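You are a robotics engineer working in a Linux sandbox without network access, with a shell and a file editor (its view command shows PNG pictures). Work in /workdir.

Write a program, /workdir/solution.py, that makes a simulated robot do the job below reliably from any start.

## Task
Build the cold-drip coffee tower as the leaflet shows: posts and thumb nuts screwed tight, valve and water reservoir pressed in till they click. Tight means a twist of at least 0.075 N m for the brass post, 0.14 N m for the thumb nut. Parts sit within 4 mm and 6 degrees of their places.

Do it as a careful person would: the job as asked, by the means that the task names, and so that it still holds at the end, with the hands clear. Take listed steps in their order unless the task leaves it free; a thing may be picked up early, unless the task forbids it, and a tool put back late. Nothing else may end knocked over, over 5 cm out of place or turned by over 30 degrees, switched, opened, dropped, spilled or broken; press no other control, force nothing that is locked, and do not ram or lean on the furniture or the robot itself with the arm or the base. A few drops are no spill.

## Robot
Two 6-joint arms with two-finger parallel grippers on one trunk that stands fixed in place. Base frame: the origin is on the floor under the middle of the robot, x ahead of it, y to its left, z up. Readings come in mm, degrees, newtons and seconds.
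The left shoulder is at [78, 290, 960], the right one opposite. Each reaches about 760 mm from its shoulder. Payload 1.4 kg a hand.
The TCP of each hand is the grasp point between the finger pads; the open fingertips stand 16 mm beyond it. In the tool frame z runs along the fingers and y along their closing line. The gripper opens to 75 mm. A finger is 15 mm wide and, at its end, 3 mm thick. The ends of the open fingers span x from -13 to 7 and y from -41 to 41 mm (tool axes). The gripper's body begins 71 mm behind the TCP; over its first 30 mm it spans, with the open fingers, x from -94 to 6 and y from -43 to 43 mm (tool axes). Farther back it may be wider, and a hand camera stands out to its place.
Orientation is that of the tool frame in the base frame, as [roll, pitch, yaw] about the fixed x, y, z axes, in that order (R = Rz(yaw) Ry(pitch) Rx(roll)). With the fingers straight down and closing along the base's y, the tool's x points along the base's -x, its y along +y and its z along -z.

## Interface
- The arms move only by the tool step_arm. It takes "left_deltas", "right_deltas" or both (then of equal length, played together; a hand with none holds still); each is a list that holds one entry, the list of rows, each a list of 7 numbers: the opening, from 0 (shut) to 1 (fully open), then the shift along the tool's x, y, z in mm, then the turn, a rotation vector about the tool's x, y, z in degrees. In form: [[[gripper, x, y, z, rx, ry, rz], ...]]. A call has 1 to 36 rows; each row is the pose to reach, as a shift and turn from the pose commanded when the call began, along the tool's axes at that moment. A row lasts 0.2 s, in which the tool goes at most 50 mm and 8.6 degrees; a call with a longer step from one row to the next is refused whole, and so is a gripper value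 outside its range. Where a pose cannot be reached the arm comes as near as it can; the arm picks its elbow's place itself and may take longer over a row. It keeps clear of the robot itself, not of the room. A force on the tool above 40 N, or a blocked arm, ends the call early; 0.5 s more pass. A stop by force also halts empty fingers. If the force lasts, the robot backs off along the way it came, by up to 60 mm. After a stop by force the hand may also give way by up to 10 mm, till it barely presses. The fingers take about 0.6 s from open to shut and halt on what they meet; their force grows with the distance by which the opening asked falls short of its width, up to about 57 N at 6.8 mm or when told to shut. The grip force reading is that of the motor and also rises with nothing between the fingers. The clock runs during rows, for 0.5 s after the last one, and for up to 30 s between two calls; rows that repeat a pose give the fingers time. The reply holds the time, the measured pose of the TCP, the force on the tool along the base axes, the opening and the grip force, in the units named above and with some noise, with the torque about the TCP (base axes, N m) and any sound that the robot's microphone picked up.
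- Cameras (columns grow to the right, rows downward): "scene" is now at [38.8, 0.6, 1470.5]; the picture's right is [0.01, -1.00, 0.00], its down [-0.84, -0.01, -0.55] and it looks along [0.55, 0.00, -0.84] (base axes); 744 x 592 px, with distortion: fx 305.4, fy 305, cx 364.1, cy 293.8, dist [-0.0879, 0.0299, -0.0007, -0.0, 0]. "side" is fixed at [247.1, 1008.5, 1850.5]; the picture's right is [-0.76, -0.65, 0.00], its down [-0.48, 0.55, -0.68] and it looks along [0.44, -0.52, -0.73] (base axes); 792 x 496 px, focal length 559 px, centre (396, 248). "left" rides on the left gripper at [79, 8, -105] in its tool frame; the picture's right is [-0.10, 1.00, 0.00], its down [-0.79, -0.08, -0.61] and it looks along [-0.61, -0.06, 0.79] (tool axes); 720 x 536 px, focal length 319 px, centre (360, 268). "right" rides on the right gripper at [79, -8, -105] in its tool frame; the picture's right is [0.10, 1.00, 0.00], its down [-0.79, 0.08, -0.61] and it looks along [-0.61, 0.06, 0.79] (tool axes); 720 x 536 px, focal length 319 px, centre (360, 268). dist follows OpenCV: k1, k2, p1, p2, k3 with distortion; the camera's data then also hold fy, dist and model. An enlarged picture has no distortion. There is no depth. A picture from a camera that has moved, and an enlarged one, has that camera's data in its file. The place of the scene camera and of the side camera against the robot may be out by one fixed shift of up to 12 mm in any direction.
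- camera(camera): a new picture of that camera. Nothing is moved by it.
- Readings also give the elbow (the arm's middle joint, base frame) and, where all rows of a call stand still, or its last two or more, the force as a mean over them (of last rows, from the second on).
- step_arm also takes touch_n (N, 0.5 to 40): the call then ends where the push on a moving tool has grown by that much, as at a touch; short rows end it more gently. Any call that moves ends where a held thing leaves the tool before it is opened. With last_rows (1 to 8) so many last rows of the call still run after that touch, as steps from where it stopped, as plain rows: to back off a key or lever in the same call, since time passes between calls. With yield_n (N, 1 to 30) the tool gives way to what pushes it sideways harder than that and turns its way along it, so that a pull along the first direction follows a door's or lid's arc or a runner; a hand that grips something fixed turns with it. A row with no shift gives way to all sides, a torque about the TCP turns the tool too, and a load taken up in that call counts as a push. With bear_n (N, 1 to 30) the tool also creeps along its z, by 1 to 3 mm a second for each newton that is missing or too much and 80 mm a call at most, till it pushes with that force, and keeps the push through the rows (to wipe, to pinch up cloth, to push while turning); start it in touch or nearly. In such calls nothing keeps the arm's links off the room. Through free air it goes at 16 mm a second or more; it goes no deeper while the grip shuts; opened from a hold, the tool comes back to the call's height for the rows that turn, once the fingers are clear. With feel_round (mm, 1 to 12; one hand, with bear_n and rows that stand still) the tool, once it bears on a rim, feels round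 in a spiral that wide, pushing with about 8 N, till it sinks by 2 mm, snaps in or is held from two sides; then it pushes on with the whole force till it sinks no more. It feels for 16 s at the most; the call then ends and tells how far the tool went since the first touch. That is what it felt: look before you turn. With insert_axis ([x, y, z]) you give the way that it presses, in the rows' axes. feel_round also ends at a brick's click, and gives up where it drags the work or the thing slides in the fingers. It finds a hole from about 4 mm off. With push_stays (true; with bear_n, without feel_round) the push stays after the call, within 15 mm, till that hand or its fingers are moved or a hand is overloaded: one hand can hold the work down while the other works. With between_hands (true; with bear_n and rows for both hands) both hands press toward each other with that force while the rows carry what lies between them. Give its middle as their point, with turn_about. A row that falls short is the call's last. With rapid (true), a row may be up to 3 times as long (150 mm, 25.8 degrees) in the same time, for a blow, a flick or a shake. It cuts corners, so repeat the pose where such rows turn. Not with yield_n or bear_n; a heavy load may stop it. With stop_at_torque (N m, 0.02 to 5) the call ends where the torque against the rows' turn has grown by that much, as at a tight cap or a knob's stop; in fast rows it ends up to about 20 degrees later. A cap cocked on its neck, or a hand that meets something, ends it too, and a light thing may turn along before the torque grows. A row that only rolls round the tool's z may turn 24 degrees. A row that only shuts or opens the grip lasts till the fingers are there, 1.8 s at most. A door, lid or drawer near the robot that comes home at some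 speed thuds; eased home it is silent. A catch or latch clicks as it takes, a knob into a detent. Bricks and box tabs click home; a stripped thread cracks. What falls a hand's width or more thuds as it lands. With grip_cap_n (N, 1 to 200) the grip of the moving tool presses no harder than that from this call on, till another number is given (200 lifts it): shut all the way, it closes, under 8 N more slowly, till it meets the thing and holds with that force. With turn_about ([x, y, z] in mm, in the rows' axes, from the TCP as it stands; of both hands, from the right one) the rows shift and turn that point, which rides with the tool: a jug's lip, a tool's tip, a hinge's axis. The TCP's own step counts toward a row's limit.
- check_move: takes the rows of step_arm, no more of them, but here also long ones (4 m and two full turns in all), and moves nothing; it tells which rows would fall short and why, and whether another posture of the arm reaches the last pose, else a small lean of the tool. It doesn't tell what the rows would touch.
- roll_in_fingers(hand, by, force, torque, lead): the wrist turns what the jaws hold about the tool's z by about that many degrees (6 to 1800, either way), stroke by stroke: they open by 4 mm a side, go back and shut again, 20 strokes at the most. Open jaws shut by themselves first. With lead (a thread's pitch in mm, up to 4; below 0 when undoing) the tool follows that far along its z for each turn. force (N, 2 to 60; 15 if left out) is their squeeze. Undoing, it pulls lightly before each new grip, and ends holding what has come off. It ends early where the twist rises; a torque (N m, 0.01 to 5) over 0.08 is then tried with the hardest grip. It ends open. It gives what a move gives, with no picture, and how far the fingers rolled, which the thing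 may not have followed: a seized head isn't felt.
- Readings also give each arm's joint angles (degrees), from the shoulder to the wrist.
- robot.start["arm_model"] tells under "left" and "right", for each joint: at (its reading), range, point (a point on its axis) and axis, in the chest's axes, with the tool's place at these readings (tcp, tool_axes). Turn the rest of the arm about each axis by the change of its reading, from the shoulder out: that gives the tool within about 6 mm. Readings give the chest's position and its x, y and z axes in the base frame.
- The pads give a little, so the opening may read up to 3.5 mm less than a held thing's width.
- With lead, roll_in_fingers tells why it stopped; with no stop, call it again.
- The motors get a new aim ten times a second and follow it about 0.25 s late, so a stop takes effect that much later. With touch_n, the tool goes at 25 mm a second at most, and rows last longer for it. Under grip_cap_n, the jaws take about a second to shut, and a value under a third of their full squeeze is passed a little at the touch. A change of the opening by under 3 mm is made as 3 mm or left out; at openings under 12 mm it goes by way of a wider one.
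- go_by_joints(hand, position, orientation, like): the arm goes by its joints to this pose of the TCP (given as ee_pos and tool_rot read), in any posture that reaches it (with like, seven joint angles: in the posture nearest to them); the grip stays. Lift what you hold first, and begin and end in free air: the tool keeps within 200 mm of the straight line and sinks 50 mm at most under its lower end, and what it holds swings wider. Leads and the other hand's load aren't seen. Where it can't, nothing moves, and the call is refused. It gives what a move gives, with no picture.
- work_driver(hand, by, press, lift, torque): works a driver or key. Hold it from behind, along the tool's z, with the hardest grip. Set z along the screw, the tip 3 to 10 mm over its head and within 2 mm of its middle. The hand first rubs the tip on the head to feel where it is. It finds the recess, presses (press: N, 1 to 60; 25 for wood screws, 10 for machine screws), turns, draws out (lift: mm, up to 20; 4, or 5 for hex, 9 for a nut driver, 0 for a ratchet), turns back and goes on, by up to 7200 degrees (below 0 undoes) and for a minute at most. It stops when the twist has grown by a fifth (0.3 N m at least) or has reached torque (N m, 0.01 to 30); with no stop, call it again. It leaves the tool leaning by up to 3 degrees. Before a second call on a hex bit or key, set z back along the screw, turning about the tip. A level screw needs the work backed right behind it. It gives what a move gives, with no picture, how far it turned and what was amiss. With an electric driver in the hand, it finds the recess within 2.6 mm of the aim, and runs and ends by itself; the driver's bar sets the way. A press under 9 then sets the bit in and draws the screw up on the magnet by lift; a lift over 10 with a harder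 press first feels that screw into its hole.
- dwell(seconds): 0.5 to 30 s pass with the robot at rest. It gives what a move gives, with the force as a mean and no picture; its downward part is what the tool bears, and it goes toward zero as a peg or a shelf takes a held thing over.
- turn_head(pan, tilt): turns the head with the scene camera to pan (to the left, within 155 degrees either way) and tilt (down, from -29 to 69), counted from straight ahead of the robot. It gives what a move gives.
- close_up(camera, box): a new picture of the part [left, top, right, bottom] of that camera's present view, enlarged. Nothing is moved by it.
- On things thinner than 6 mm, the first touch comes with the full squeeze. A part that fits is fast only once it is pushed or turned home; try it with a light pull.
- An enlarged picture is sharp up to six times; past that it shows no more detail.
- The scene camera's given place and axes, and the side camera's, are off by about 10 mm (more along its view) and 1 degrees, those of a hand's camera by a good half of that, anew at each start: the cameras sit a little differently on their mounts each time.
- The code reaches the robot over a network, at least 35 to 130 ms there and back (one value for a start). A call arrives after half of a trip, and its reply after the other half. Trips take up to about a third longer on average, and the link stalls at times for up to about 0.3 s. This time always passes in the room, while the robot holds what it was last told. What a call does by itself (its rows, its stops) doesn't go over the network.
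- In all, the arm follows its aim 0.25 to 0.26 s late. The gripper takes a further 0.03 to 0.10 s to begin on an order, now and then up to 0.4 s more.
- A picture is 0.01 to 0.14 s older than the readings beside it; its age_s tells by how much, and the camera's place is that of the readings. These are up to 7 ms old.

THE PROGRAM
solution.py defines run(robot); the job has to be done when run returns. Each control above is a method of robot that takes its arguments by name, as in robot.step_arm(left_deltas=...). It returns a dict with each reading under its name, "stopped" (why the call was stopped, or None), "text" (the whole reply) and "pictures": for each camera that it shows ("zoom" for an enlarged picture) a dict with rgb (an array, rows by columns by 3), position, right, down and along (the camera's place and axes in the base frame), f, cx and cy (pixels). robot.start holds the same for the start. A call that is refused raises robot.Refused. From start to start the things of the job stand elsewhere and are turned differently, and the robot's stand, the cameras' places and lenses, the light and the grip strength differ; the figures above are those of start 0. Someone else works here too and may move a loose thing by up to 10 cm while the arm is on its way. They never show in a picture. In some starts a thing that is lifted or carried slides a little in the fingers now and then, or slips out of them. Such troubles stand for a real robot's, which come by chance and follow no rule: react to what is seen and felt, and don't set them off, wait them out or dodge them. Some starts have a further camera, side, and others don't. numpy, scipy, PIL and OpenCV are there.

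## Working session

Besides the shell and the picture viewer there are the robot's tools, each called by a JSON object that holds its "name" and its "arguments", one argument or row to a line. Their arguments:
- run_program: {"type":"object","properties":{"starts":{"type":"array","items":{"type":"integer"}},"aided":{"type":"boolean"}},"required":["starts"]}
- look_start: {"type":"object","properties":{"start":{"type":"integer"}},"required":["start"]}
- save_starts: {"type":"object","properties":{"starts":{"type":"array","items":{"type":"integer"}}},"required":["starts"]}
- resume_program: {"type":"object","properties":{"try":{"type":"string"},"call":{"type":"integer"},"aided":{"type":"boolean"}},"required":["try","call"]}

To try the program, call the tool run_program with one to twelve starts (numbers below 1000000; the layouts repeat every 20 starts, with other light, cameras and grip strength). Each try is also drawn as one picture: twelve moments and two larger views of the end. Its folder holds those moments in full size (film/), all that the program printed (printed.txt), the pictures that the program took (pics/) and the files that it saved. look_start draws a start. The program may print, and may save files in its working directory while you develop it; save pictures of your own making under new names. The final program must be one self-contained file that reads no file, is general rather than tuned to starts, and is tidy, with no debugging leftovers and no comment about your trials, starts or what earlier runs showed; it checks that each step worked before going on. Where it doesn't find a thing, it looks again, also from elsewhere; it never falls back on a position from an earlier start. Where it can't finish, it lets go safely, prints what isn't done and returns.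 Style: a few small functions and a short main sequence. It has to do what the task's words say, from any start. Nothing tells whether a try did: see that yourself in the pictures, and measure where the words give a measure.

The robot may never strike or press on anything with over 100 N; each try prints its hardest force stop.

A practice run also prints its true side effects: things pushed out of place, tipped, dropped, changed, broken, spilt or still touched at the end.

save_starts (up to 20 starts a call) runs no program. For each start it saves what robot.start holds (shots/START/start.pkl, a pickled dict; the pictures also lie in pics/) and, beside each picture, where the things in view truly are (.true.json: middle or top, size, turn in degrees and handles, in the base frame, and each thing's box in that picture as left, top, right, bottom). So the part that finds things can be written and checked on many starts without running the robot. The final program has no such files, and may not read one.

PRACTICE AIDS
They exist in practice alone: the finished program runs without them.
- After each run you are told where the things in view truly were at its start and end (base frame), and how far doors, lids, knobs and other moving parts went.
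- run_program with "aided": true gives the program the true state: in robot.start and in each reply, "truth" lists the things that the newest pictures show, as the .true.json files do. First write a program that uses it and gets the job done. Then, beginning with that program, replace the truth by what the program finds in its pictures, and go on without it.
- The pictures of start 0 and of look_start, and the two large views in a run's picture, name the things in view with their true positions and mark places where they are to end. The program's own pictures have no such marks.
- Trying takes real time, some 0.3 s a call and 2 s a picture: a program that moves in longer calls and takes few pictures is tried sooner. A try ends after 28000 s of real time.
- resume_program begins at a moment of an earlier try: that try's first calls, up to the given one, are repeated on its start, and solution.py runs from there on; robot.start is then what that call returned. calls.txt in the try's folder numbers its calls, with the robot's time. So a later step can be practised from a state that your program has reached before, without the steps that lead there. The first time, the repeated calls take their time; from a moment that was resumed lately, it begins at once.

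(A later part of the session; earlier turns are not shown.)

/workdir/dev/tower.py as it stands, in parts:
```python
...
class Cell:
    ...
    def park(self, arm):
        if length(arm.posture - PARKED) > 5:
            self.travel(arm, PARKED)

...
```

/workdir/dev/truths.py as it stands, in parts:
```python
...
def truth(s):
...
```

View /workdir/pics/a.jpg

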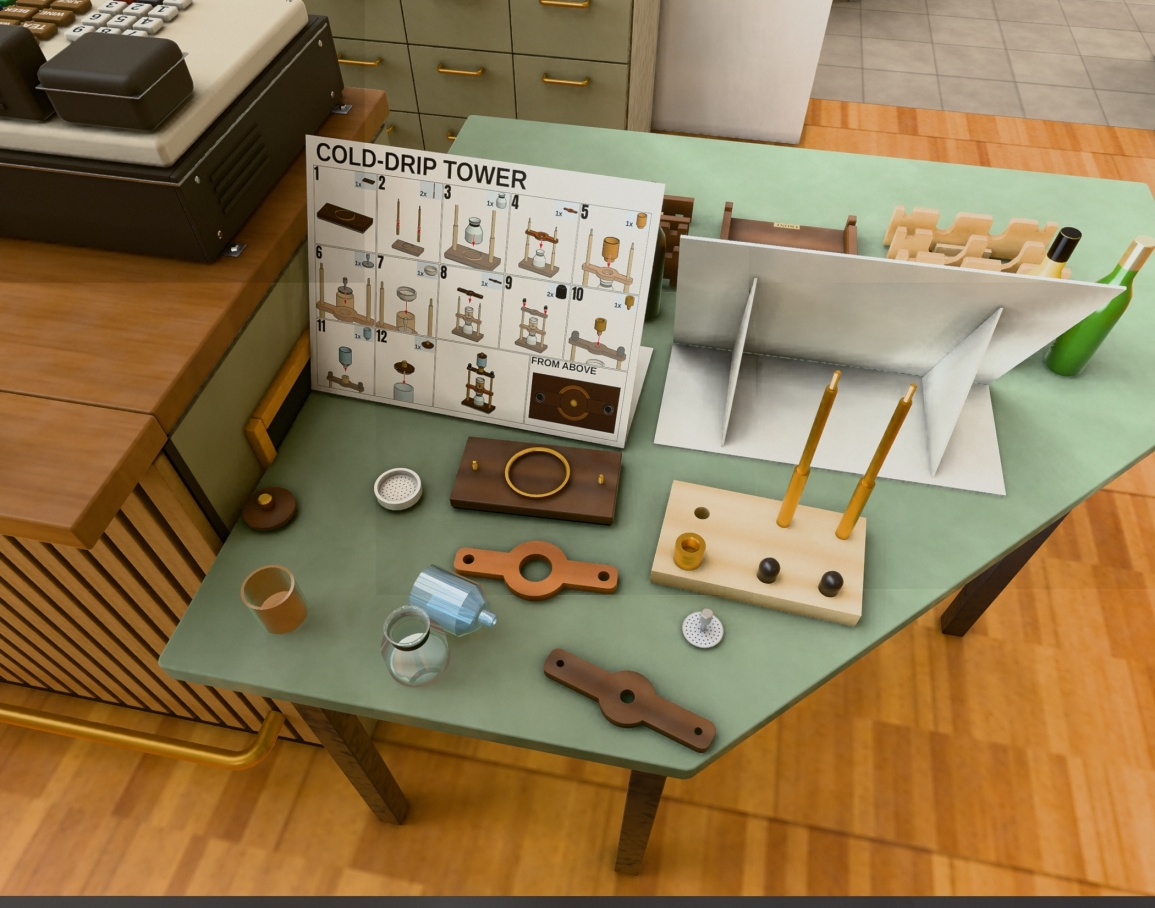

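{"name": "run_program", "arguments": {
  "starts": [21,22,23,24,25,26,27,28,29,30,31,32],
  "aided": true
}}

```text
start 21: the program ran to its end; ended at 7 s after 12 calls; force stops 0; side effects: none; picture: runs/021_start21/film.png
truly, at the start (base frame, mm): drip tower base middle [531.0, 13.0, 755.0], turned -94.0 degrees; wide-holed shelf middle [425.0, 25.0, 746.0], turned -93.0 degrees; narrow-holed shelf middle [312.0, 40.0, 746.0], turned -107.0 degrees; coffee flask middle [484.0, 310.0, 777.0], turned 1.0 degrees; amber brewing chamber middle [358.0, 214.0, 773.0], turned 158.0 degrees; steel filter middle [270.0, -121.0, 759.0], turned 68.0 degrees; drip spreader middle [548.0, 205.0, 749.0], turned 18.0 degrees; reservoir cover middle [345.0, 306.0, 754.0], turned -22.0 degrees; brass post middle [529.0, -246.0, 876.0], turned -96.0 degrees; thumb nut middle [455.0, -228.0, 776.0], turned -96.0 degrees; brass post middle [522.0, -310.0, 876.0], turned -96.0 degrees; thumb nut middle [448.0, -293.0, 776.0], turned -96.0 degrees; drip valve middle [342.0, -115.0, 756.0], turned -46.0 degrees; water reservoir middle [528.0, -155.0, 792.0], turned -96.0 degrees; parts block middle [496.0, -222.0, 757.0], turned -96.0 degrees
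truly, at the end (base frame, mm): drip tower base middle [531.0, 13.0, 755.0], turned -94.0 degrees; wide-holed shelf middle [425.0, 25.0, 746.0], turned -93.0 degrees; narrow-holed shelf middle [312.0, 40.0, 746.0], turned -107.0 degrees; coffee flask middle [484.0, 310.0, 777.0], turned 1.0 degrees; amber brewing chamber middle [358.0, 214.0, 773.0], turned 158.0 degrees; steel filter middle [270.0, -121.0, 759.0], turned 68.0 degrees; drip spreader middle [548.0, 205.0, 749.0], turned 18.0 degrees; reservoir cover middle [345.0, 306.0, 754.0], turned -22.0 degrees; brass post middle [529.0, -246.0, 876.0], turned -96.0 degrees; thumb nut middle [455.0, -228.0, 776.0], turned -96.0 degrees; brass post middle [522.0, -310.0, 876.0], turned -96.0 degrees; thumb nut middle [448.0, -293.0, 776.0], turned -96.0 degrees; drip valve middle [342.0, -115.0, 756.0], turned -46.0 degrees; water reservoir middle [528.0, -155.0, 792.0], turned -96.0 degrees; menu stand middle [380.0, 611.0, 1006.0], turned -104.0 degrees
== park: call 12 t=6.0 wall=11

start 22: the program ran to its end; ended at 7 s after 12 calls; force stops 0; side effects: none; picture: runs/021_start22/film.png
truly, at the start (base frame, mm): drip tower base middle [567.0, 45.0, 755.0], turned -98.0 degrees; wide-holed shelf middle [446.0, 66.0, 746.0], turned -97.0 degrees; narrow-holed shelf middle [296.0, 58.0, 746.0], turned 80.0 degrees; coffee flask middle [466.0, 217.0, 777.0], turned -178.0 degrees; amber brewing chamber middle [484.0, 344.0, 773.0], turned 90.0 degrees; steel filter middle [397.0, -104.0, 759.0], turned 132.0 degrees; drip spreader middle [612.0, 222.0, 749.0], turned -13.0 degrees; reservoir cover middle [399.0, 333.0, 754.0], turned 178.0 degrees; brass post middle [548.0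, -242.0, 876.0], turned -98.0 degrees; thumb nut middle [475.0, -221.0, 776.0], turned -98.0 degrees; brass post middle [538.0, -306.0, 876.0], turned -98.0 degrees; thumb nut middle [466.0, -286.0, 776.0], turned -98.0 degrees; drip valve middle [361.0, 12.0, 756.0], turned -9.0 degrees; water reservoir middle [347.0, 122.0, 768.0], turned 163.0 degrees; parts block middle [516.0, -217.0, 757.0], turned -98.0 degrees; leaflet middle [762.0, 159.0, 873.0], turned -97.0 degrees
truly, at the end (base frame, mm): drip tower base middle [567.0, 45.0, 755.0], turned -98.0 degrees; wide-holed shelf middle [446.0, 66.0, 746.0], turned -97.0 degrees; narrow-holed shelf middle [296.0, 58.0, 746.0], turned 80.0 degrees; coffee flask middle [466.0, 217.0, 777.0], turned -178.0 degrees; amber brewing chamber middle [484.0, 344.0, 773.0], turned 90.0 degrees; steel filter middle [397.0, -104.0, 759.0], turned 132.0 degrees; drip spreader middle [612.0, 222.0, 749.0], turned -13.0 degrees; reservoir cover middle [399.0, 333.0, 754.0], turned 178.0 degrees; brass post middle [548.0, -242.0, 876.0], turned -98.0 degrees; thumb nut middle [475.0, -221.0, 776.0], turned -98.0 degrees; brass post middle [538.0, -306.0, 876.0], turned -98.0 degrees; thumb nut middle [466.0, -286.0, 776.0], turned -98.0 degrees; drip valve middle [361.0, 12.0, 756.0], turned -9.0 degrees; water reservoir middle [347.0, 122.0, 768.0], turned 163.0 degrees; menu stand middle [428.0, 640.0, 1006.0], turned -106.0 degrees
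== park: call 12 t=5.4 wall=11

start 23: the program ran to its end; ended at 6 s after 12 calls; force stops 0; side effects: none; picture: runs/021_start23/film.png
truly, at the start (base frame, mm): drip tower base middle [573.0, -63.0, 755.0], turned -120.0 degrees; wide-holed shelf middle [469.0, -3.0, 746.0], turned -120.0 degrees; narrow-holed shelf middle [403.0, 87.0, 746.0], turned 48.0 degrees; coffee flask middle [602.0, 84.0, 777.0], turned 151.0 degrees; amber brewing chamber middle [528.0, 119.0, 773.0], turned -124.0 degrees; steel filter middle [281.0, -91.0, 759.0], turned -95.0 degrees; drip spreader middle [460.0, 223.0, 749.0], turned 0.0 degrees; reservoir cover middle [708.0, 179.0, 754.0], turned -75.0 degrees; brass post middle [442.0, -284.0, 876.0], turned -120.0 degrees; thumb nut middle [382.0, -238.0, 776.0], turned -120.0 degrees; brass post middle [410.0, -340.0, 876.0], turned -120.0 degrees; thumb nut middle [350.0, -294.0, 776.0], turned -120.0 degrees; drip valve middle [389.0, -115.0, 756.0], turned -156.0 degrees; water reservoir middle [414.0, 40.0, 771.0], turned 170.0 degrees; parts block middle [422.0, -249.0, 757.0], turned -120.0 degrees; menu stand middle [668.0, 541.0, 1006.0], turned -128.0 degrees
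truly, at the end (base frame, mm): drip tower base middle [573.0, -63.0, 755.0], turned -120.0 degrees; wide-holed shelf middle [469.0, -3.0, 746.0], turned -120.0 degrees; narrow-holed shelf middle [403.0, 87.0, 746.0], turned 48.0 degrees; coffee flask middle [602.0, 84.0, 777.0], turned 151.0 degrees; amber brewing chamber middle [528.0, 119.0, 773.0], turned -124.0 degrees; steel filter middle [281.0, -91.0, 759.0], turned -95.0 degrees; drip spreader middle [460.0, 223.0, 749.0], turned 0.0 degrees; reservoir cover middle [708.0, 179.0, 754.0], turned -75.0 degrees; brass post middle [442.0, -284.0, 876.0], turned -120.0 degrees; thumb nut middle [382.0, -238.0, 776.0], turned -120.0 degrees; brass post middle [410.0, -340.0, 876.0], turned -120.0 degrees; thumb nut middle [350.0, -294.0, 776.0], turned -120.0 degrees; drip valve middle [389.0, -115.0, 756.0], turned -156.0 degrees; water reservoir middle [414.0, 40.0, 771.0], turned 170.0 degrees
== park: call 12 t=5.2 wall=10

start 24: the program ran to its end; ended at 7 s after 12 calls; force stops 0; side effects: none; picture: runs/021_start24/film.png
truly, at the start (base frame, mm): drip tower base middle [570.0, -165.0, 755.0], turned -103.0 degrees; wide-holed shelf middle [430.0, -150.0, 746.0], turned -108.0 degrees; narrow-holed shelf middle [293.0, -80.0, 746.0], turned 80.0 degrees; coffee flask middle [445.0, 20.0, 777.0], turned 83.0 degrees; amber brewing chamber middle [419.0, 141.0, 773.0], turned -158.0 degrees; steel filter middle [420.0, -287.0, 759.0], turned 75.0 degrees; drip spreader middle [675.0, 149.0, 749.0], turned 135.0 degrees; reservoir cover middle [581.0, 10.0, 754.0], turned 43.0 degrees; brass post middle [529.0, -449.0, 876.0], turned -104.0 degrees; thumb nut middle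 [459.0, -421.0, 776.0], turned -104.0 degrees; brass post middle [513.0, -512.0, 876.0], turned -104.0 degrees; thumb nut middle [443.0, -484.0, 776.0], turned -104.0 degrees; drip valve middle [479.0, -339.0, 766.0], turned -104.0 degrees; water reservoir middle [541.0, -359.0, 792.0], turned -104.0 degrees; parts block middle [500.0, -421.0, 757.0], turned -104.0 degrees
truly, at the end (base frame, mm): drip tower base middle [570.0, -165.0, 755.0], turned -103.0 degrees; wide-holed shelf middle [430.0, -150.0, 746.0], turned -108.0 degrees; narrow-holed shelf middle [293.0, -80.0, 746.0], turned 80.0 degrees; coffee flask middle [445.0, 20.0, 777.0], turned 83.0 degrees; amber brewing chamber middle [419.0, 141.0, 773.0], turned -158.0 degrees; steel filter middle [420.0, -287.0, 759.0], turned 75.0 degrees; drip spreader middle [675.0, 149.0, 749.0], turned 135.0 degrees; reservoir cover middle [581.0, 10.0, 754.0], turned 43.0 degrees; brass post middle [529.0, -449.0, 876.0], turned -104.0 degrees; thumb nut middle [459.0, -421.0, 776.0], turned -104.0 degrees; brass post middle [513.0, -512.0, 876.0], turned -104.0 degrees; thumb nut middle [443.0, -484.0, 776.0], turned -104.0 degrees; drip valve middle [479.0, -339.0, 766.0], turned -104.0 degrees; water reservoir middle [541.0, -359.0, 792.0], turned -104.0 degrees
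== park: call 12 t=5.8 wall=10

start 25: the program ran to its end; ended at 6 s after 12 calls; force stops 0; side effects: none; picture: runs/021_start25/film.png
truly, at the start (base frame, mm): drip tower base middle [589.0, 80.0, 755.0], turned -85.0 degrees; wide-holed shelf middle [472.0, 92.0, 746.0], turned -91.0 degrees; narrow-holed shelf middle [339.0, -44.0, 746.0], turned 80.0 degrees; coffee flask middle [483.0, 391.0, 777.0], turned 88.0 degrees; amber brewing chamber middle [393.0, 361.0, 773.0], turned 83.0 degrees; steel filter middle [445.0, -35.0, 759.0], turned -92.0 degrees; drip spreader middle [521.0, 273.0, 749.0], turned 178.0 degrees; reservoir cover middle [448.0, 234.0, 754.0], turned 179.0 degrees; brass post middle [584.0, -168.0, 876.0], turned -91.0 degrees; thumb nut middle [510.0, -156.0, 776.0], turned -91.0 degrees; brass post middle [583.0, -233.0, 876.0], turned -91.0 degrees; thumb nut middle [508.0, -221.0, 776.0], turned -91.0 degrees; drip valve middle [645.0, -85.0, 756.0], turned 55.0 degrees; water reservoir middle [346.0, 165.0, 769.0], turned 142.0 degrees; menu stand middle [386.0, 664.0, 1006.0], turned -99.0 degrees; parts block middle [550.0, -147.0, 757.0], turned -91.0 degrees
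truly, at the end (base frame, mm): drip tower base middle [589.0, 80.0, 755.0], turned -85.0 degrees; wide-holed shelf middle [472.0, 92.0, 746.0], turned -91.0 degrees; narrow-holed shelf middle [339.0, -44.0, 746.0], turned 80.0 degrees; coffee flask middle [483.0, 391.0, 777.0], turned 88.0 degrees; amber brewing chamber middle [393.0, 361.0, 773.0], turned 83.0 degrees; steel filter middle [445.0, -35.0, 759.0], turned -92.0 degrees; drip spreader middle [521.0, 273.0, 749.0], turned 178.0 degrees; reservoir cover middle [448.0, 234.0, 754.0], turned 179.0 degrees; brass post middle [584.0, -168.0, 876.0], turned -91.0 degrees; thumb nut middle [510.0, -156.0, 776.0], turned -91.0 degrees; brass post middle [583.0, -233.0, 876.0], turned -91.0 degrees; thumb nut middle [508.0, -221.0, 776.0], turned -91.0 degrees; drip valve middle [645.0, -85.0, 756.0], turned 55.0 degrees; water reservoir middle [346.0, 165.0, 769.0], turned 142.0 degrees; menu stand middle [386.0, 664.0, 1006.0], turned -99.0 degrees
== park: call 12 t=5.2 wall=11

start 26: the program ran to its end; ended at 6 s after 12 calls; force stops 0; side effects: none; picture: runs/021_start26/film.png
truly, at the start (base frame, mm): drip tower base middle [628.0, -3.0, 755.0], turned -102.0 degrees; wide-holed shelf middle [519.0, 37.0, 746.0], turned -103.0 degrees; narrow-holed shelf middle [441.0, 69.0, 746.0], turned -101.0 degrees; coffee flask middle [585.0, 184.0, 777.0], turned -15.0 degrees; amber brewing chamber middle [680.0, 169.0, 773.0], turned -141.0 degrees; steel filter middle [393.0, -108.0, 759.0], turned -37.0 degrees; drip spreader middle [492.0, 266.0, 749.0], turned -18.0 degrees; reservoir cover middle [643.0, 285.0, 754.0], turned 170.0 degrees; brass post middle [575.0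, -259.0, 876.0], turned -84.0 degrees; thumb nut middle [500.0, -257.0, 776.0], turned -84.0 degrees; brass post middle [582.0, -324.0, 876.0], turned -84.0 degrees; thumb nut middle [507.0, -322.0, 776.0], turned -84.0 degrees; drip valve middle [355.0, 63.0, 756.0], turned 49.0 degrees; water reservoir middle [462.0, -29.0, 771.0], turned -136.0 degrees; menu stand middle [549.0, 615.0, 1006.0], turned -111.0 degrees; parts block middle [538.0, -243.0, 757.0], turned -84.0 degrees
truly, at the end (base frame, mm): drip tower base middle [628.0, -3.0, 755.0], turned -102.0 degrees; wide-holed shelf middle [519.0, 37.0, 746.0], turned -103.0 degrees; narrow-holed shelf middle [441.0, 69.0, 746.0], turned -101.0 degrees; coffee flask middle [585.0, 184.0, 777.0], turned -15.0 degrees; amber brewing chamber middle [680.0, 169.0, 773.0], turned -141.0 degrees; steel filter middle [393.0, -108.0, 759.0], turned -37.0 degrees; drip spreader middle [492.0, 266.0, 749.0], turned -18.0 degrees; reservoir cover middle [643.0, 285.0, 754.0], turned 170.0 degrees; brass post middle [575.0, -259.0, 876.0], turned -84.0 degrees; thumb nut middle [500.0, -257.0, 776.0], turned -84.0 degrees; brass post middle [582.0, -324.0, 876.0], turned -84.0 degrees; thumb nut middle [507.0, -322.0, 776.0], turned -84.0 degrees; drip valve middle [355.0, 63.0, 756.0], turned 49.0 degrees; water reservoir middle [462.0, -29.0, 771.0], turned -136.0 degrees
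== park: call 12 t=5.6 wall=11

start 27: the program ran to its end; ended at 7 s after 12 calls; force stops 0; side effects: none; picture: runs/021_start27/film.png
truly, at the start (base frame, mm): drip tower base middle [562.0, 250.0, 755.0], turned -80.0 degrees; wide-holed shelf middle [442.0, 248.0, 746.0], turned -81.0 degrees; narrow-holed shelf middle [342.0, 159.0, 746.0], turned -84.0 degrees; coffee flask middle [424.0, 461.0, 777.0], turned 89.0 degrees; amber brewing chamber middle [539.0, 411.0, 773.0], turned -128.0 degrees; steel filter middle [393.0, 3.0, 759.0], turned 11.0 degrees; drip spreader middle [296.0, 314.0, 749.0], turned 162.0 degrees; reservoir cover middle [308.0, 417.0, 754.0], turned 97.0 degrees; brass post middle [665.0, -41.0, 876.0], turned -73.0 degrees; thumb nut middle [591.0, -53.0, 776.0], turned -73.0 degrees; brass post middle [684.0, -103.0, 876.0], turned -73.0 degrees; thumb nut middle [609.0, -116.0, 776.0], turned -73.0 degrees; drip valve middle [501.0, 19.0, 756.0], turned -12.0 degrees; water reservoir middle [629.0, 42.0, 792.0], turned -73.0 degrees; menu stand middle [233.0, 722.0, 1006.0], turned -85.0 degrees; leaflet middle [717.0, 393.0, 873.0], turned -77.0 degrees
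truly, at the end (base frame, mm): drip tower base middle [562.0, 250.0, 755.0], turned -80.0 degrees; wide-holed shelf middle [442.0, 248.0, 746.0], turned -81.0 degrees; narrow-holed shelf middle [342.0, 159.0, 746.0], turned -84.0 degrees; coffee flask middle [424.0, 461.0, 777.0], turned 89.0 degrees; amber brewing chamber middle [539.0, 411.0, 773.0], turned -128.0 degrees; steel filter middle [393.0, 3.0, 759.0], turned 11.0 degrees; drip spreader middle [296.0, 314.0, 749.0], turned 162.0 degrees; reservoir cover middle [308.0, 417.0, 754.0], turned 97.0 degrees; brass post middle [665.0, -41.0, 876.0], turned -73.0 degrees; thumb nut middle [591.0, -53.0, 776.0], turned -73.0 degrees; brass post middle [684.0, -103.0, 876.0], turned -73.0 degrees; thumb nut middle [609.0, -116.0, 776.0], turned -73.0 degrees; drip valve middle [501.0, 19.0, 756.0], turned -12.0 degrees; water reservoir middle [629.0, 42.0, 792.0], turned -73.0 degrees; menu stand middle [233.0, 722.0, 1006.0], turned -85.0 degrees
== park: call 12 t=5.2 wall=11

start 28: the program ran to its end; ended at 7 s after 12 calls; force stops 0; side effects: none; picture: runs/021_start28/film.png
truly, at the start (base frame, mm): drip tower base middle [566.0, 102.0, 755.0], turned -104.0 degrees; wide-holed shelf middle [460.0, 118.0, 746.0], turned -100.0 degrees; narrow-holed shelf middle [350.0, 137.0, 746.0], turned -115.0 degrees; coffee flask middle [393.0, 375.0, 777.0], turned 171.0 degrees; amber brewing chamber middle [492.0, 393.0, 773.0], turned -18.0 degrees; steel filter middle [308.0, -5.0, 759.0], turned -142.0 degrees; drip spreader middle [444.0, 277.0, 749.0], turned 124.0 degrees; reservoir cover middle [616.0, 304.0, 754.0], turned -133.0 degrees; brass post middle [558.0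, -206.0, 876.0], turned -96.0 degrees; thumb nut middle [484.0, -189.0, 776.0], turned -96.0 degrees; brass post middle [552.0, -270.0, 876.0], turned -96.0 degrees; thumb nut middle [478.0, -253.0, 776.0], turned -96.0 degrees; drip valve middle [384.0, -34.0, 756.0], turned 104.0 degrees; water reservoir middle [372.0, 18.0, 769.0], turned -103.0 degrees; parts block middle [525.0, -182.0, 757.0], turned -96.0 degrees; leaflet middle [703.0, -242.0, 873.0], turned 80.0 degrees
truly, at the end (base frame, mm): drip tower base middle [566.0, 102.0, 755.0], turned -104.0 degrees; wide-holed shelf middle [460.0, 118.0, 746.0], turned -100.0 degrees; narrow-holed shelf middle [350.0, 137.0, 746.0], turned -115.0 degrees; coffee flask middle [393.0, 375.0, 777.0], turned 171.0 degrees; amber brewing chamber middle [492.0, 393.0, 773.0], turned -18.0 degrees; steel filter middle [308.0, -5.0, 759.0], turned -142.0 degrees; drip spreader middle [444.0, 277.0, 749.0], turned 124.0 degrees; reservoir cover middle [616.0, 304.0, 754.0], turned -133.0 degrees; brass post middle [558.0, -206.0, 876.0], turned -96.0 degrees; thumb nut middle [484.0, -189.0, 776.0], turned -96.0 degrees; brass post middle [552.0, -270.0, 876.0], turned -96.0 degrees; thumb nut middle [478.0, -253.0, 776.0], turned -96.0 degrees; drip valve middle [384.0, -34.0, 756.0], turned 104.0 degrees; water reservoir middle [372.0, 18.0, 769.0], turned -103.0 degrees; menu stand middle [459.0, 696.0, 1006.0], turned -108.0 degrees
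== park: call 12 t=5.8 wall=12

start 29: the program ran to its end; ended at 7 s after 12 calls; force stops 0; side effects: none; picture: runs/021_start29/film.png
truly, at the start (base frame, mm): drip tower base middle [619.0, -89.0, 755.0], turned -93.0 degrees; wide-holed shelf middle [504.0, -72.0, 746.0], turned -89.0 degrees; narrow-holed shelf middle [417.0, -65.0, 746.0], turned -94.0 degrees; coffee flask middle [441.0, 114.0, 777.0], turned -158.0 degrees; amber brewing chamber middle [531.0, 219.0, 773.0], turned 77.0 degrees; steel filter middle [473.0, -241.0, 759.0], turned -154.0 degrees; drip spreader middle [667.0, 90.0, 749.0], turned -176.0 degrees; reservoir cover middle [544.0, 109.0, 754.0], turned 130.0 degrees; brass post middle [630.0, -344.0, 876.0], turned -87.0 degrees; thumb nut middle [555.0, -338.0, 776.0], turned -87.0 degrees; brass post middle [634.0, -409.0, 876.0], turned -87.0 degrees; thumb nut middle [558.0, -403.0, 776.0], turned -87.0 degrees; drip valve middle [550.0, -253.0, 766.0], turned -87.0 degrees; water reservoir middle [346.0, -238.0, 769.0], turned -105.0 degrees; menu stand middle [426.0, 495.0, 1006.0], turned -100.0 degrees
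truly, at the end (base frame, mm): drip tower base middle [619.0, -89.0, 755.0], turned -93.0 degrees; wide-holed shelf middle [504.0, -72.0, 746.0], turned -89.0 degrees; narrow-holed shelf middle [417.0, -65.0, 746.0], turned -94.0 degrees; coffee flask middle [441.0, 114.0, 777.0], turned -158.0 degrees; amber brewing chamber middle [531.0, 219.0, 773.0], turned 77.0 degrees; steel filter middle [473.0, -241.0, 759.0], turned -154.0 degrees; drip spreader middle [667.0, 90.0, 749.0], turned -176.0 degrees; reservoir cover middle [544.0, 109.0, 754.0], turned 130.0 degrees; brass post middle [630.0, -344.0, 876.0], turned -87.0 degrees; thumb nut middle [555.0, -338.0, 776.0], turned -87.0 degrees; brass post middle [634.0, -409.0, 876.0], turned -87.0 degrees; thumb nut middle [558.0, -403.0, 776.0], turned -87.0 degrees; drip valve middle [550.0, -253.0, 766.0], turned -87.0 degrees; water reservoir middle [346.0, -238.0, 769.0], turned -105.0 degrees; menu stand middle [426.0, 495.0, 1006.0], turned -100.0 degrees
== park: call 12 t=6.1 wall=10

start 30: the program ran to its end; ended at 7 s after 12 calls; force stops 0; side effects: none; picture: runs/021_start30/film.png
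truly, at the start (base frame, mm): drip tower base middle [640.0, -126.0, 755.0], turned -103.0 degrees; wide-holed shelf middle [502.0, -95.0, 746.0], turned -87.0 degrees; narrow-holed shelf middle [391.0, -98.0, 746.0], turned 80.0 degrees; coffee flask middle [698.0, 104.0, 777.0], turned -93.0 degrees; amber brewing chamber middle [576.0, 163.0, 773.0], turned 67.0 degrees; steel filter middle [431.0, -290.0, 759.0], turned -96.0 degrees; drip spreader middle [485.0, 62.0, 749.0], turned 157.0 degrees; reservoir cover middle [408.0, 124.0, 754.0], turned 0.0 degrees; brass post middle [573.0, -420.0, 876.0], turned -92.0 degrees; thumb nut middle [499.0, -407.0, 776.0], turned -92.0 degrees; brass post middle [571.0, -484.0, 876.0], turned -92.0 degrees; thumb nut middle [496.0, -472.0, 776.0], turned -92.0 degrees; drip valve middle [362.0, -293.0, 756.0], turned 31.0 degrees; water reservoir middle [513.0, -235.0, 769.0], turned -99.0 degrees; parts block middle [539.0, -398.0, 757.0], turned -92.0 degrees; menu stand middle [507.0, 449.0, 1006.0], turned -108.0 degrees
truly, at the end (base frame, mm): drip tower base middle [640.0, -126.0, 755.0], turned -103.0 degrees; wide-holed shelf middle [502.0, -95.0, 746.0], turned -87.0 degrees; narrow-holed shelf middle [391.0, -98.0, 746.0], turned 80.0 degrees; coffee flask middle [698.0, 104.0, 777.0], turned -93.0 degrees; amber brewing chamber middle [576.0, 163.0, 773.0], turned 67.0 degrees; steel filter middle [431.0, -290.0, 759.0], turned -96.0 degrees; drip spreader middle [485.0, 62.0, 749.0], turned 157.0 degrees; reservoir cover middle [408.0, 124.0, 754.0], turned 0.0 degrees; brass post middle [573.0, -420.0, 876.0], turned -92.0 degrees; thumb nut middle [499.0, -407.0, 776.0], turned -92.0 degrees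; brass post middle [571.0, -484.0, 876.0], turned -92.0 degrees; thumb nut middle [496.0, -472.0, 776.0], turned -92.0 degrees; drip valve middle [362.0, -293.0, 756.0], turned 31.0 degrees; water reservoir middle [513.0, -235.0, 769.0], turned -99.0 degrees; menu stand middle [507.0, 449.0, 1006.0], turned -108.0 degrees
== park: call 12 t=5.6 wall=12

start 31: the program ran to its end; ended at 7 s after 12 calls; force stops 0; side effects: none; picture: runs/021_start31/film.png
truly, at the start (base frame, mm): drip tower base middle [562.0, 277.0, 755.0], turned -78.0 degrees; wide-holed shelf middle [445.0, 252.0, 746.0], turned -78.0 degrees; narrow-holed shelf middle [347.0, 231.0, 746.0], turned -78.0 degrees; coffee flask middle [315.0, 383.0, 777.0], turned -19.0 degrees; amber brewing chamber middle [262.0, 473.0, 773.0], turned 76.0 degrees; steel filter middle [449.0, 124.0, 759.0], turned 98.0 degrees; drip spreader middle [500.0, 525.0, 749.0], turned -107.0 degrees; reservoir cover middle [552.0, 449.0, 754.0], turned 11.0 degrees; brass post middle [614.0, 26.0, 876.0], turned -78.0 degrees; thumb nut middle [539.0, 20.0, 776.0], turned -78.0 degrees; brass post middle [627.0, -38.0, 876.0], turned -78.0 degrees; thumb nut middle [552.0, -44.0, 776.0], turned -78.0 degrees; drip valve middle [348.0, 82.0, 756.0], turned -147.0 degrees; water reservoir middle [238.0, 291.0, 770.0], turned 171.0 degrees; parts block middle [575.0, 38.0, 757.0], turned -78.0 degrees; leaflet middle [710.0, 442.0, 873.0], turned -78.0 degrees
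truly, at the end (base frame, mm): drip tower base middle [562.0, 277.0, 755.0], turned -78.0 degrees; wide-holed shelf middle [445.0, 252.0, 746.0], turned -78.0 degrees; narrow-holed shelf middle [347.0, 231.0, 746.0], turned -78.0 degrees; coffee flask middle [315.0, 383.0, 777.0], turned -19.0 degrees; amber brewing chamber middle [262.0, 473.0, 773.0], turned 76.0 degrees; steel filter middle [449.0, 124.0, 759.0], turned 98.0 degrees; drip spreader middle [500.0, 525.0, 749.0], turned -107.0 degrees; reservoir cover middle [552.0, 449.0, 754.0], turned 11.0 degrees; brass post middle [614.0, 26.0, 876.0], turned -78.0 degrees; thumb nut middle [539.0, 20.0, 776.0], turned -78.0 degrees; brass post middle [627.0, -38.0, 876.0], turned -78.0 degrees; thumb nut middle [552.0, -44.0, 776.0], turned -78.0 degrees; drip valve middle [348.0, 82.0, 756.0], turned -147.0 degrees; water reservoir middle [238.0, 291.0, 770.0], turned 171.0 degrees; menu stand middle [228.0, 789.0, 1006.0], turned -86.0 degrees
== park: call 12 t=6.2 wall=11

start 32: the program ran to its end; ended at 6 s after 12 calls; force stops 0; side effects: none; picture: runs/021_start32/film.png
truly, at the start (base frame, mm): drip tower base middle [621.0, 70.0, 755.0], turned -80.0 degrees; wide-holed shelf middle [503.0, 49.0, 746.0], turned -90.0 degrees; narrow-holed shelf middle [391.0, -115.0, 746.0], turned 87.0 degrees; coffee flask middle [456.0, 239.0, 777.0], turned -110.0 degrees; amber brewing chamber middle [405.0, 336.0, 773.0], turned 31.0 degrees; steel filter middle [478.0, -151.0, 759.0], turned -86.0 degrees; drip spreader middle [565.0, 305.0, 749.0], turned 4.0 degrees; reservoir cover middle [620.0, 226.0, 754.0], turned -80.0 degrees; brass post middle [637.0, -209.0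, 876.0], turned -78.0 degrees; thumb nut middle [562.0, -215.0, 776.0], turned -78.0 degrees; brass post middle [651.0, -273.0, 876.0], turned -78.0 degrees; thumb nut middle [575.0, -279.0, 776.0], turned -78.0 degrees; drip valve middle [396.0, 34.0, 756.0], turned 74.0 degrees; water reservoir middle [693.0, -144.0, 771.0], turned 49.0 degrees; menu stand middle [376.0, 605.0, 1006.0], turned -94.0 degrees
truly, at the end (base frame, mm): drip tower base middle [621.0, 70.0, 755.0], turned -80.0 degrees; wide-holed shelf middle [503.0, 49.0, 746.0], turned -90.0 degrees; narrow-holed shelf middle [391.0, -115.0, 746.0], turned 87.0 degrees; coffee flask middle [456.0, 239.0, 777.0], turned -110.0 degrees; amber brewing chamber middle [405.0, 336.0, 773.0], turned 31.0 degrees; steel filter middle [478.0, -151.0, 759.0], turned -86.0 degrees; drip spreader middle [565.0, 305.0, 749.0], turned 4.0 degrees; reservoir cover middle [620.0, 226.0, 754.0], turned -80.0 degrees; brass post middle [637.0, -209.0, 876.0], turned -78.0 degrees; thumb nut middle [562.0, -215.0, 776.0], turned -78.0 degrees; brass post middle [651.0, -273.0, 876.0], turned -78.0 degrees; thumb nut middle [575.0, -279.0, 776.0], turned -78.0 degrees; drip valve middle [396.0, 34.0, 756.0], turned 74.0 degrees; water reservoir middle [693.0, -144.0, 771.0], turned 49.0 degrees; menu stand middle [376.0, 605.0, 1006.0], turned -94.0 degrees
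== park: call 12 t=5.2 wall=11
```

{"name": "run_program", "arguments": {
  "starts": [33,34,35,36,37,38,39],
  "aided": true
}}

```text
start 33: the program ran to its end; ended at 7 s after 12 calls; force stops 0; side effects: none; picture: runs/022_start33/film.png
truly, at the start (base frame, mm): drip tower base middle [662.0, -70.0, 755.0], turned -94.0 degrees; wide-holed shelf middle [549.0, -66.0, 746.0], turned -94.0 degrees; narrow-holed shelf middle [436.0, -28.0, 746.0], turned 83.0 degrees; coffee flask middle [494.0, 214.0, 777.0], turned 16.0 degrees; amber brewing chamber middle [542.0, 93.0, 773.0], turned -98.0 degrees; steel filter middle [441.0, -201.0, 759.0], turned 112.0 degrees; drip spreader middle [450.0, 109.0, 749.0], turned 80.0 degrees; reservoir cover middle [589.0, 177.0, 754.0], turned -71.0 degrees; brass post middle [604.0, -310.0, 876.0], turned -89.0 degrees; thumb nut middle [529.0, -301.0, 776.0], turned -89.0 degrees; brass post middle [605.0, -375.0, 876.0], turned -89.0 degrees; thumb nut middle [530.0, -366.0, 776.0], turned -89.0 degrees; drip valve middle [366.0, -211.0, 756.0], turned -77.0 degrees; water reservoir middle [593.0, -220.0, 792.0], turned -89.0 degrees; menu stand middle [468.0, 520.0, 1006.0], turned -102.0 degrees; parts block middle [569.0, -290.0, 757.0], turned -89.0 degrees
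truly, at the end (base frame, mm): drip tower base middle [662.0, -70.0, 755.0], turned -94.0 degrees; wide-holed shelf middle [549.0, -66.0, 746.0], turned -94.0 degrees; narrow-holed shelf middle [436.0, -28.0, 746.0], turned 83.0 degrees; coffee flask middle [494.0, 214.0, 777.0], turned 16.0 degrees; amber brewing chamber middle [542.0, 93.0, 773.0], turned -98.0 degrees; steel filter middle [441.0, -201.0, 759.0], turned 112.0 degrees; drip spreader middle [450.0, 109.0, 749.0], turned 80.0 degrees; reservoir cover middle [589.0, 177.0, 754.0], turned -71.0 degrees; brass post middle [604.0, -310.0, 876.0], turned -89.0 degrees; thumb nut middle [529.0, -301.0, 776.0], turned -89.0 degrees; brass post middle [605.0, -375.0, 876.0], turned -89.0 degrees; thumb nut middle [530.0, -366.0, 776.0], turned -89.0 degrees; drip valve middle [366.0, -211.0, 756.0], turned -77.0 degrees; water reservoir middle [593.0, -220.0, 792.0], turned -89.0 degrees; menu stand middle [468.0, 520.0, 1006.0], turned -102.0 degrees
== park: call 12 t=5.7 wall=12

start 34: the program ran to its end; ended at 7 s after 12 calls; force stops 0; side effects: none; picture: runs/022_start34/film.png
truly, at the start (base frame, mm): drip tower base middle [624.0, 144.0, 755.0], turned -130.0 degrees; wide-holed shelf middle [519.0, 207.0, 746.0], turned -119.0 degrees; narrow-holed shelf middle [426.0, 254.0, 746.0], turned -129.0 degrees; coffee flask middle [526.0, 454.0, 777.0], turned 150.0 degrees; amber brewing chamber middle [649.0, 440.0, 773.0], turned 149.0 degrees; steel filter middle [296.0, 147.0, 759.0], turned -131.0 degrees; drip spreader middle [779.0, 343.0, 749.0], turned 48.0 degrees; reservoir cover middle [569.0, 361.0, 754.0], turned -33.0 degrees; brass post middle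 [426.0, -76.0, 876.0], turned -130.0 degrees; thumb nut middle [375.0, -20.0, 776.0], turned -130.0 degrees; brass post middle [384.0, -126.0, 876.0], turned -130.0 degrees; thumb nut middle [333.0, -70.0, 776.0], turned -130.0 degrees; drip valve middle [389.0, 48.0, 765.0], turned 126.0 degrees; water reservoir middle [331.0, 276.0, 769.0], turned 157.0 degrees; parts block middle [412.0, -38.0, 757.0], turned -130.0 degrees; leaflet middle [538.0, -229.0, 873.0], turned 51.0 degrees
truly, at the end (base frame, mm): drip tower base middle [624.0, 144.0, 755.0], turned -130.0 degrees; wide-holed shelf middle [519.0, 207.0, 746.0], turned -119.0 degrees; narrow-holed shelf middle [426.0, 254.0, 746.0], turned -129.0 degrees; coffee flask middle [526.0, 454.0, 777.0], turned 150.0 degrees; amber brewing chamber middle [649.0, 440.0, 773.0], turned 149.0 degrees; steel filter middle [296.0, 147.0, 759.0], turned -131.0 degrees; drip spreader middle [779.0, 343.0, 749.0], turned 48.0 degrees; reservoir cover middle [569.0, 361.0, 754.0], turned -33.0 degrees; brass post middle [426.0, -76.0, 876.0], turned -130.0 degrees; thumb nut middle [375.0, -20.0, 776.0], turned -130.0 degrees; brass post middle [384.0, -126.0, 876.0], turned -130.0 degrees; thumb nut middle [333.0, -70.0, 776.0], turned -130.0 degrees; drip valve middle [389.0, 48.0, 765.0], turned 126.0 degrees; water reservoir middle [331.0, 276.0, 769.0], turned 157.0 degrees
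== park: call 12 t=6.0 wall=10

start 35: the program ran to its end; ended at 8 s after 12 calls; force stops 0; side effects: none; picture: runs/022_start35/film.png
truly, at the start (base frame, mm): drip tower base middle [653.0, 47.0, 755.0], turned -83.0 degrees; wide-holed shelf middle [513.0, 19.0, 746.0], turned -85.0 degrees; narrow-holed shelf middle [419.0, -1.0, 746.0], turned -90.0 degrees; coffee flask middle [389.0, 164.0, 777.0], turned 62.0 degrees; amber brewing chamber middle [368.0, 270.0, 773.0], turned 158.0 degrees; steel filter middle [418.0, -173.0, 759.0], turned -152.0 degrees; drip spreader middle [533.0, 193.0, 749.0], turned 93.0 degrees; reservoir cover middle [468.0, 284.0, 754.0], turned 165.0 degrees; brass post middle [689.0, -250.0, 876.0], turned -81.0 degrees; thumb nut middle [614.0, -251.0, 776.0], turned -81.0 degrees; brass post middle [699.0, -314.0, 876.0], turned -81.0 degrees; thumb nut middle [623.0, -315.0, 776.0], turned -81.0 degrees; drip valve middle [524.0, -108.0, 756.0], turned 35.0 degrees; water reservoir middle [462.0, 59.0, 768.0], turned -169.0 degrees; parts block middle [652.0, -235.0, 757.0], turned -81.0 degrees
truly, at the end (base frame, mm): drip tower base middle [653.0, 47.0, 755.0], turned -83.0 degrees; wide-holed shelf middle [513.0, 19.0, 746.0], turned -85.0 degrees; narrow-holed shelf middle [419.0, -1.0, 746.0], turned -90.0 degrees; coffee flask middle [389.0, 164.0, 777.0], turned 62.0 degrees; amber brewing chamber middle [368.0, 270.0, 773.0], turned 158.0 degrees; steel filter middle [418.0, -173.0, 759.0], turned -152.0 degrees; drip spreader middle [533.0, 193.0, 749.0], turned 93.0 degrees; reservoir cover middle [468.0, 284.0, 754.0], turned 165.0 degrees; brass post middle [689.0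, -250.0, 876.0], turned -81.0 degrees; thumb nut middle [614.0, -251.0, 776.0], turned -81.0 degrees; brass post middle [699.0, -314.0, 876.0], turned -81.0 degrees; thumb nut middle [623.0, -315.0, 776.0], turned -81.0 degrees; drip valve middle [524.0, -108.0, 756.0], turned 35.0 degrees; water reservoir middle [462.0, 59.0, 768.0], turned -169.0 degrees; menu stand middle [395.0, 579.0, 1006.0], turned -94.0 degrees
== park: call 12 t=6.1 wall=10

start 36: the program ran to its end; ended at 7 s after 12 calls; force stops 0; side effects: none; picture: runs/022_start36/film.png
truly, at the start (base frame, mm): drip tower base middle [607.0, 26.0, 755.0], turned -102.0 degrees; wide-holed shelf middle [500.0, 77.0, 746.0], turned -107.0 degrees; narrow-holed shelf middle [381.0, 74.0, 746.0], turned -102.0 degrees; coffee flask middle [440.0, 329.0, 777.0], turned 120.0 degrees; amber brewing chamber middle [412.0, 211.0, 773.0], turned -17.0 degrees; steel filter middle [360.0, -125.0, 759.0], turned -22.0 degrees; drip spreader middle [577.0, 216.0, 749.0], turned 4.0 degrees; reservoir cover middle [595.0, 313.0, 754.0], turned 80.0 degrees; brass post middle [540.0, -236.0, 876.0], turned -95.0 degrees; thumb nut middle [466.0, -219.0, 776.0], turned -95.0 degrees; brass post middle [534.0, -301.0, 876.0], turned -95.0 degrees; thumb nut middle [460.0, -284.0, 776.0], turned -95.0 degrees; drip valve middle [360.0, -48.0, 756.0], turned 116.0 degrees; water reservoir middle [321.0, 108.0, 769.0], turned 158.0 degrees; parts block middle [507.0, -213.0, 757.0], turned -95.0 degrees
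truly, at the end (base frame, mm): drip tower base middle [607.0, 26.0, 755.0], turned -102.0 degrees; wide-holed shelf middle [500.0, 77.0, 746.0], turned -107.0 degrees; narrow-holed shelf middle [381.0, 74.0, 746.0], turned -102.0 degrees; coffee flask middle [440.0, 329.0, 777.0], turned 120.0 degrees; amber brewing chamber middle [412.0, 211.0, 773.0], turned -17.0 degrees; steel filter middle [360.0, -125.0, 759.0], turned -22.0 degrees; drip spreader middle [577.0, 216.0, 749.0], turned 4.0 degrees; reservoir cover middle [595.0, 313.0, 754.0], turned 80.0 degrees; brass post middle [540.0, -236.0, 876.0], turned -95.0 degrees; thumb nut middle [466.0, -219.0, 776.0], turned -95.0 degrees; brass post middle [534.0, -301.0, 876.0], turned -95.0 degrees; thumb nut middle [460.0, -284.0, 776.0], turned -95.0 degrees; drip valve middle [360.0, -48.0, 756.0], turned 116.0 degrees; water reservoir middle [321.0, 108.0, 769.0], turned 158.0 degrees; menu stand middle [503.0, 630.0, 1006.0], turned -110.0 degrees
== park: call 12 t=6.0 wall=12

start 37: the program ran to its end; ended at 7 s after 12 calls; force stops 0; side effects: none; picture: runs/022_start37/film.png
truly, at the start (base frame, mm): drip tower base middle [566.0, -63.0, 755.0], turned -89.0 degrees; wide-holed shelf middle [436.0, -68.0, 746.0], turned -105.0 degrees; narrow-holed shelf middle [321.0, -43.0, 746.0], turned -100.0 degrees; coffee flask middle [330.0, 135.0, 777.0], turned 80.0 degrees; amber brewing chamber middle [333.0, 222.0, 773.0], turned -168.0 degrees; steel filter middle [397.0, -199.0, 759.0], turned 178.0 degrees; drip spreader middle [532.0, 141.0, 749.0], turned -20.0 degrees; reservoir cover middle [441.0, 130.0, 754.0], turned -113.0 degrees; brass post middle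 [543.0, -319.0, 876.0], turned -92.0 degrees; thumb nut middle [468.0, -306.0, 776.0], turned -92.0 degrees; brass post middle [540.0, -384.0, 876.0], turned -92.0 degrees; thumb nut middle [465.0, -371.0, 776.0], turned -92.0 degrees; drip valve middle [595.0, -225.0, 756.0], turned -97.0 degrees; water reservoir middle [311.0, -244.0, 769.0], turned -176.0 degrees; parts block middle [509.0, -298.0, 757.0], turned -92.0 degrees; menu stand middle [361.0, 517.0, 1006.0], turned -100.0 degrees
truly, at the end (base frame, mm): drip tower base middle [566.0, -63.0, 755.0], turned -89.0 degrees; wide-holed shelf middle [436.0, -68.0, 746.0], turned -105.0 degrees; narrow-holed shelf middle [321.0, -43.0, 746.0], turned -100.0 degrees; coffee flask middle [330.0, 135.0, 777.0], turned 80.0 degrees; amber brewing chamber middle [333.0, 222.0, 773.0], turned -168.0 degrees; steel filter middle [397.0, -199.0, 759.0], turned 178.0 degrees; drip spreader middle [532.0, 141.0, 749.0], turned -20.0 degrees; reservoir cover middle [441.0, 130.0, 754.0], turned -113.0 degrees; brass post middle [543.0, -319.0, 876.0], turned -92.0 degrees; thumb nut middle [468.0, -306.0, 776.0], turned -92.0 degrees; brass post middle [540.0, -384.0, 876.0], turned -92.0 degrees; thumb nut middle [465.0, -371.0, 776.0], turned -92.0 degrees; drip valve middle [595.0, -225.0, 756.0], turned -97.0 degrees; water reservoir middle [311.0, -244.0, 769.0], turned -176.0 degrees; menu stand middle [361.0, 517.0, 1006.0], turned -100.0 degrees
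== park: call 12 t=5.8 wall=11

start 38: the program ran to its end; ended at 6 s after 12 calls; force stops 0; side effects: none; picture: runs/022_start38/film.png
truly, at the start (base frame, mm): drip tower base middle [525.0, 89.0, 755.0], turned -97.0 degrees; wide-holed shelf middle [411.0, 45.0, 746.0], turned -89.0 degrees; narrow-holed shelf middle [308.0, 55.0, 746.0], turned 76.0 degrees; coffee flask middle [380.0, 205.0, 777.0], turned -165.0 degrees; amber brewing chamber middle [273.0, 302.0, 773.0], turned -41.0 degrees; steel filter middle [327.0, -149.0, 759.0], turned 5.0 degrees; drip spreader middle [417.0, 319.0, 749.0], turned 149.0 degrees; reservoir cover middle [538.0, 258.0, 754.0], turned -15.0 degrees; brass post middle [538.0, -231.0, 876.0], turned -86.0 degrees; thumb nut middle [463.0, -227.0, 776.0], turned -85.0 degrees; brass post middle [543.0, -296.0, 876.0], turned -86.0 degrees; thumb nut middle [468.0, -291.0, 776.0], turned -86.0 degrees; drip valve middle [524.0, -57.0, 756.0], turned 81.0 degrees; water reservoir middle [521.0, -142.0, 792.0], turned -86.0 degrees; parts block middle [502.0, -214.0, 757.0], turned -86.0 degrees; menu stand middle [305.0, 614.0, 1006.0], turned -97.0 degrees
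truly, at the end (base frame, mm): drip tower base middle [525.0, 89.0, 755.0], turned -97.0 degrees; wide-holed shelf middle [411.0, 45.0, 746.0], turned -89.0 degrees; narrow-holed shelf middle [308.0, 55.0, 746.0], turned 76.0 degrees; coffee flask middle [380.0, 205.0, 777.0], turned -165.0 degrees; amber brewing chamber middle [273.0, 302.0, 773.0], turned -41.0 degrees; steel filter middle [327.0, -149.0, 759.0], turned 5.0 degrees; drip spreader middle [417.0, 319.0, 749.0], turned 149.0 degrees; reservoir cover middle [538.0, 258.0, 754.0], turned -15.0 degrees; brass post middle [538.0, -231.0, 876.0], turned -86.0 degrees; thumb nut middle [463.0, -227.0, 776.0], turned -85.0 degrees; brass post middle [543.0, -296.0, 876.0], turned -86.0 degrees; thumb nut middle [468.0, -291.0, 776.0], turned -86.0 degrees; drip valve middle [524.0, -57.0, 756.0], turned 81.0 degrees; water reservoir middle [521.0, -142.0, 792.0], turned -86.0 degrees; menu stand middle [305.0, 614.0, 1006.0], turned -97.0 degrees
== park: call 12 t=5.4 wall=11

start 39: the program ran to its end; ended at 6 s after 12 calls; force stops 0; side effects: none; picture: runs/022_start39/film.png
truly, at the start (base frame, mm): drip tower base middle [596.0, 32.0, 755.0], turned -99.0 degrees; wide-holed shelf middle [492.0, 54.0, 746.0], turned -103.0 degrees; narrow-holed shelf middle [364.0, 96.0, 746.0], turned -106.0 degrees; coffee flask middle [415.0, 284.0, 777.0], turned 38.0 degrees; amber brewing chamber middle [430.0, 409.0, 773.0], turned 58.0 degrees; steel filter middle [344.0, -96.0, 759.0], turned 33.0 degrees; drip spreader middle [582.0, 249.0, 749.0], turned -124.0 degrees; reservoir cover middle [659.0, 176.0, 754.0], turned -42.0 degrees; brass post middle [562.0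, -228.0, 876.0], turned -101.0 degrees; thumb nut middle [491.0, -204.0, 776.0], turned -101.0 degrees; brass post middle [549.0, -292.0, 876.0], turned -101.0 degrees; thumb nut middle [477.0, -268.0, 776.0], turned -101.0 degrees; drip valve middle [422.0, -125.0, 756.0], turned 75.0 degrees; water reservoir middle [410.0, 38.0, 768.0], turned -51.0 degrees; parts block middle [532.0, -202.0, 757.0], turned -101.0 degrees
truly, at the end (base frame, mm): drip tower base middle [596.0, 32.0, 755.0], turned -99.0 degrees; wide-holed shelf middle [492.0, 54.0, 746.0], turned -103.0 degrees; narrow-holed shelf middle [364.0, 96.0, 746.0], turned -106.0 degrees; coffee flask middle [415.0, 284.0, 777.0], turned 38.0 degrees; amber brewing chamber middle [430.0, 409.0, 773.0], turned 58.0 degrees; steel filter middle [344.0, -96.0, 759.0], turned 33.0 degrees; drip spreader middle [582.0, 249.0, 749.0], turned -124.0 degrees; reservoir cover middle [659.0, 176.0, 754.0], turned -42.0 degrees; brass post middle [562.0, -228.0, 876.0], turned -101.0 degrees; thumb nut middle [491.0, -204.0, 776.0], turned -101.0 degrees; brass post middle [549.0, -292.0, 876.0], turned -101.0 degrees; thumb nut middle [477.0, -268.0, 776.0], turned -101.0 degrees; drip valve middle [422.0, -125.0, 756.0], turned 75.0 degrees; water reservoir middle [410.0, 38.0, 768.0], turned -51.0 degrees
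== park: call 12 t=5.4 wall=9
```

```bash
cd /workdir
python - <<'E'
import cv2,glob,numpy as np
ims=[cv2.resize(cv2.imread(glob.glob(f'runs/02?_start{s}/pano.png')[0]),(420,330),interpolation=cv2.INTER_AREA) for s in range(20,40)]
cv2.imwrite('pics/a.jpg',np.vstack([np.hstack(ims[k:k+5]) for k in range(0,20,5)]))
E
```

```text
(no output)
```

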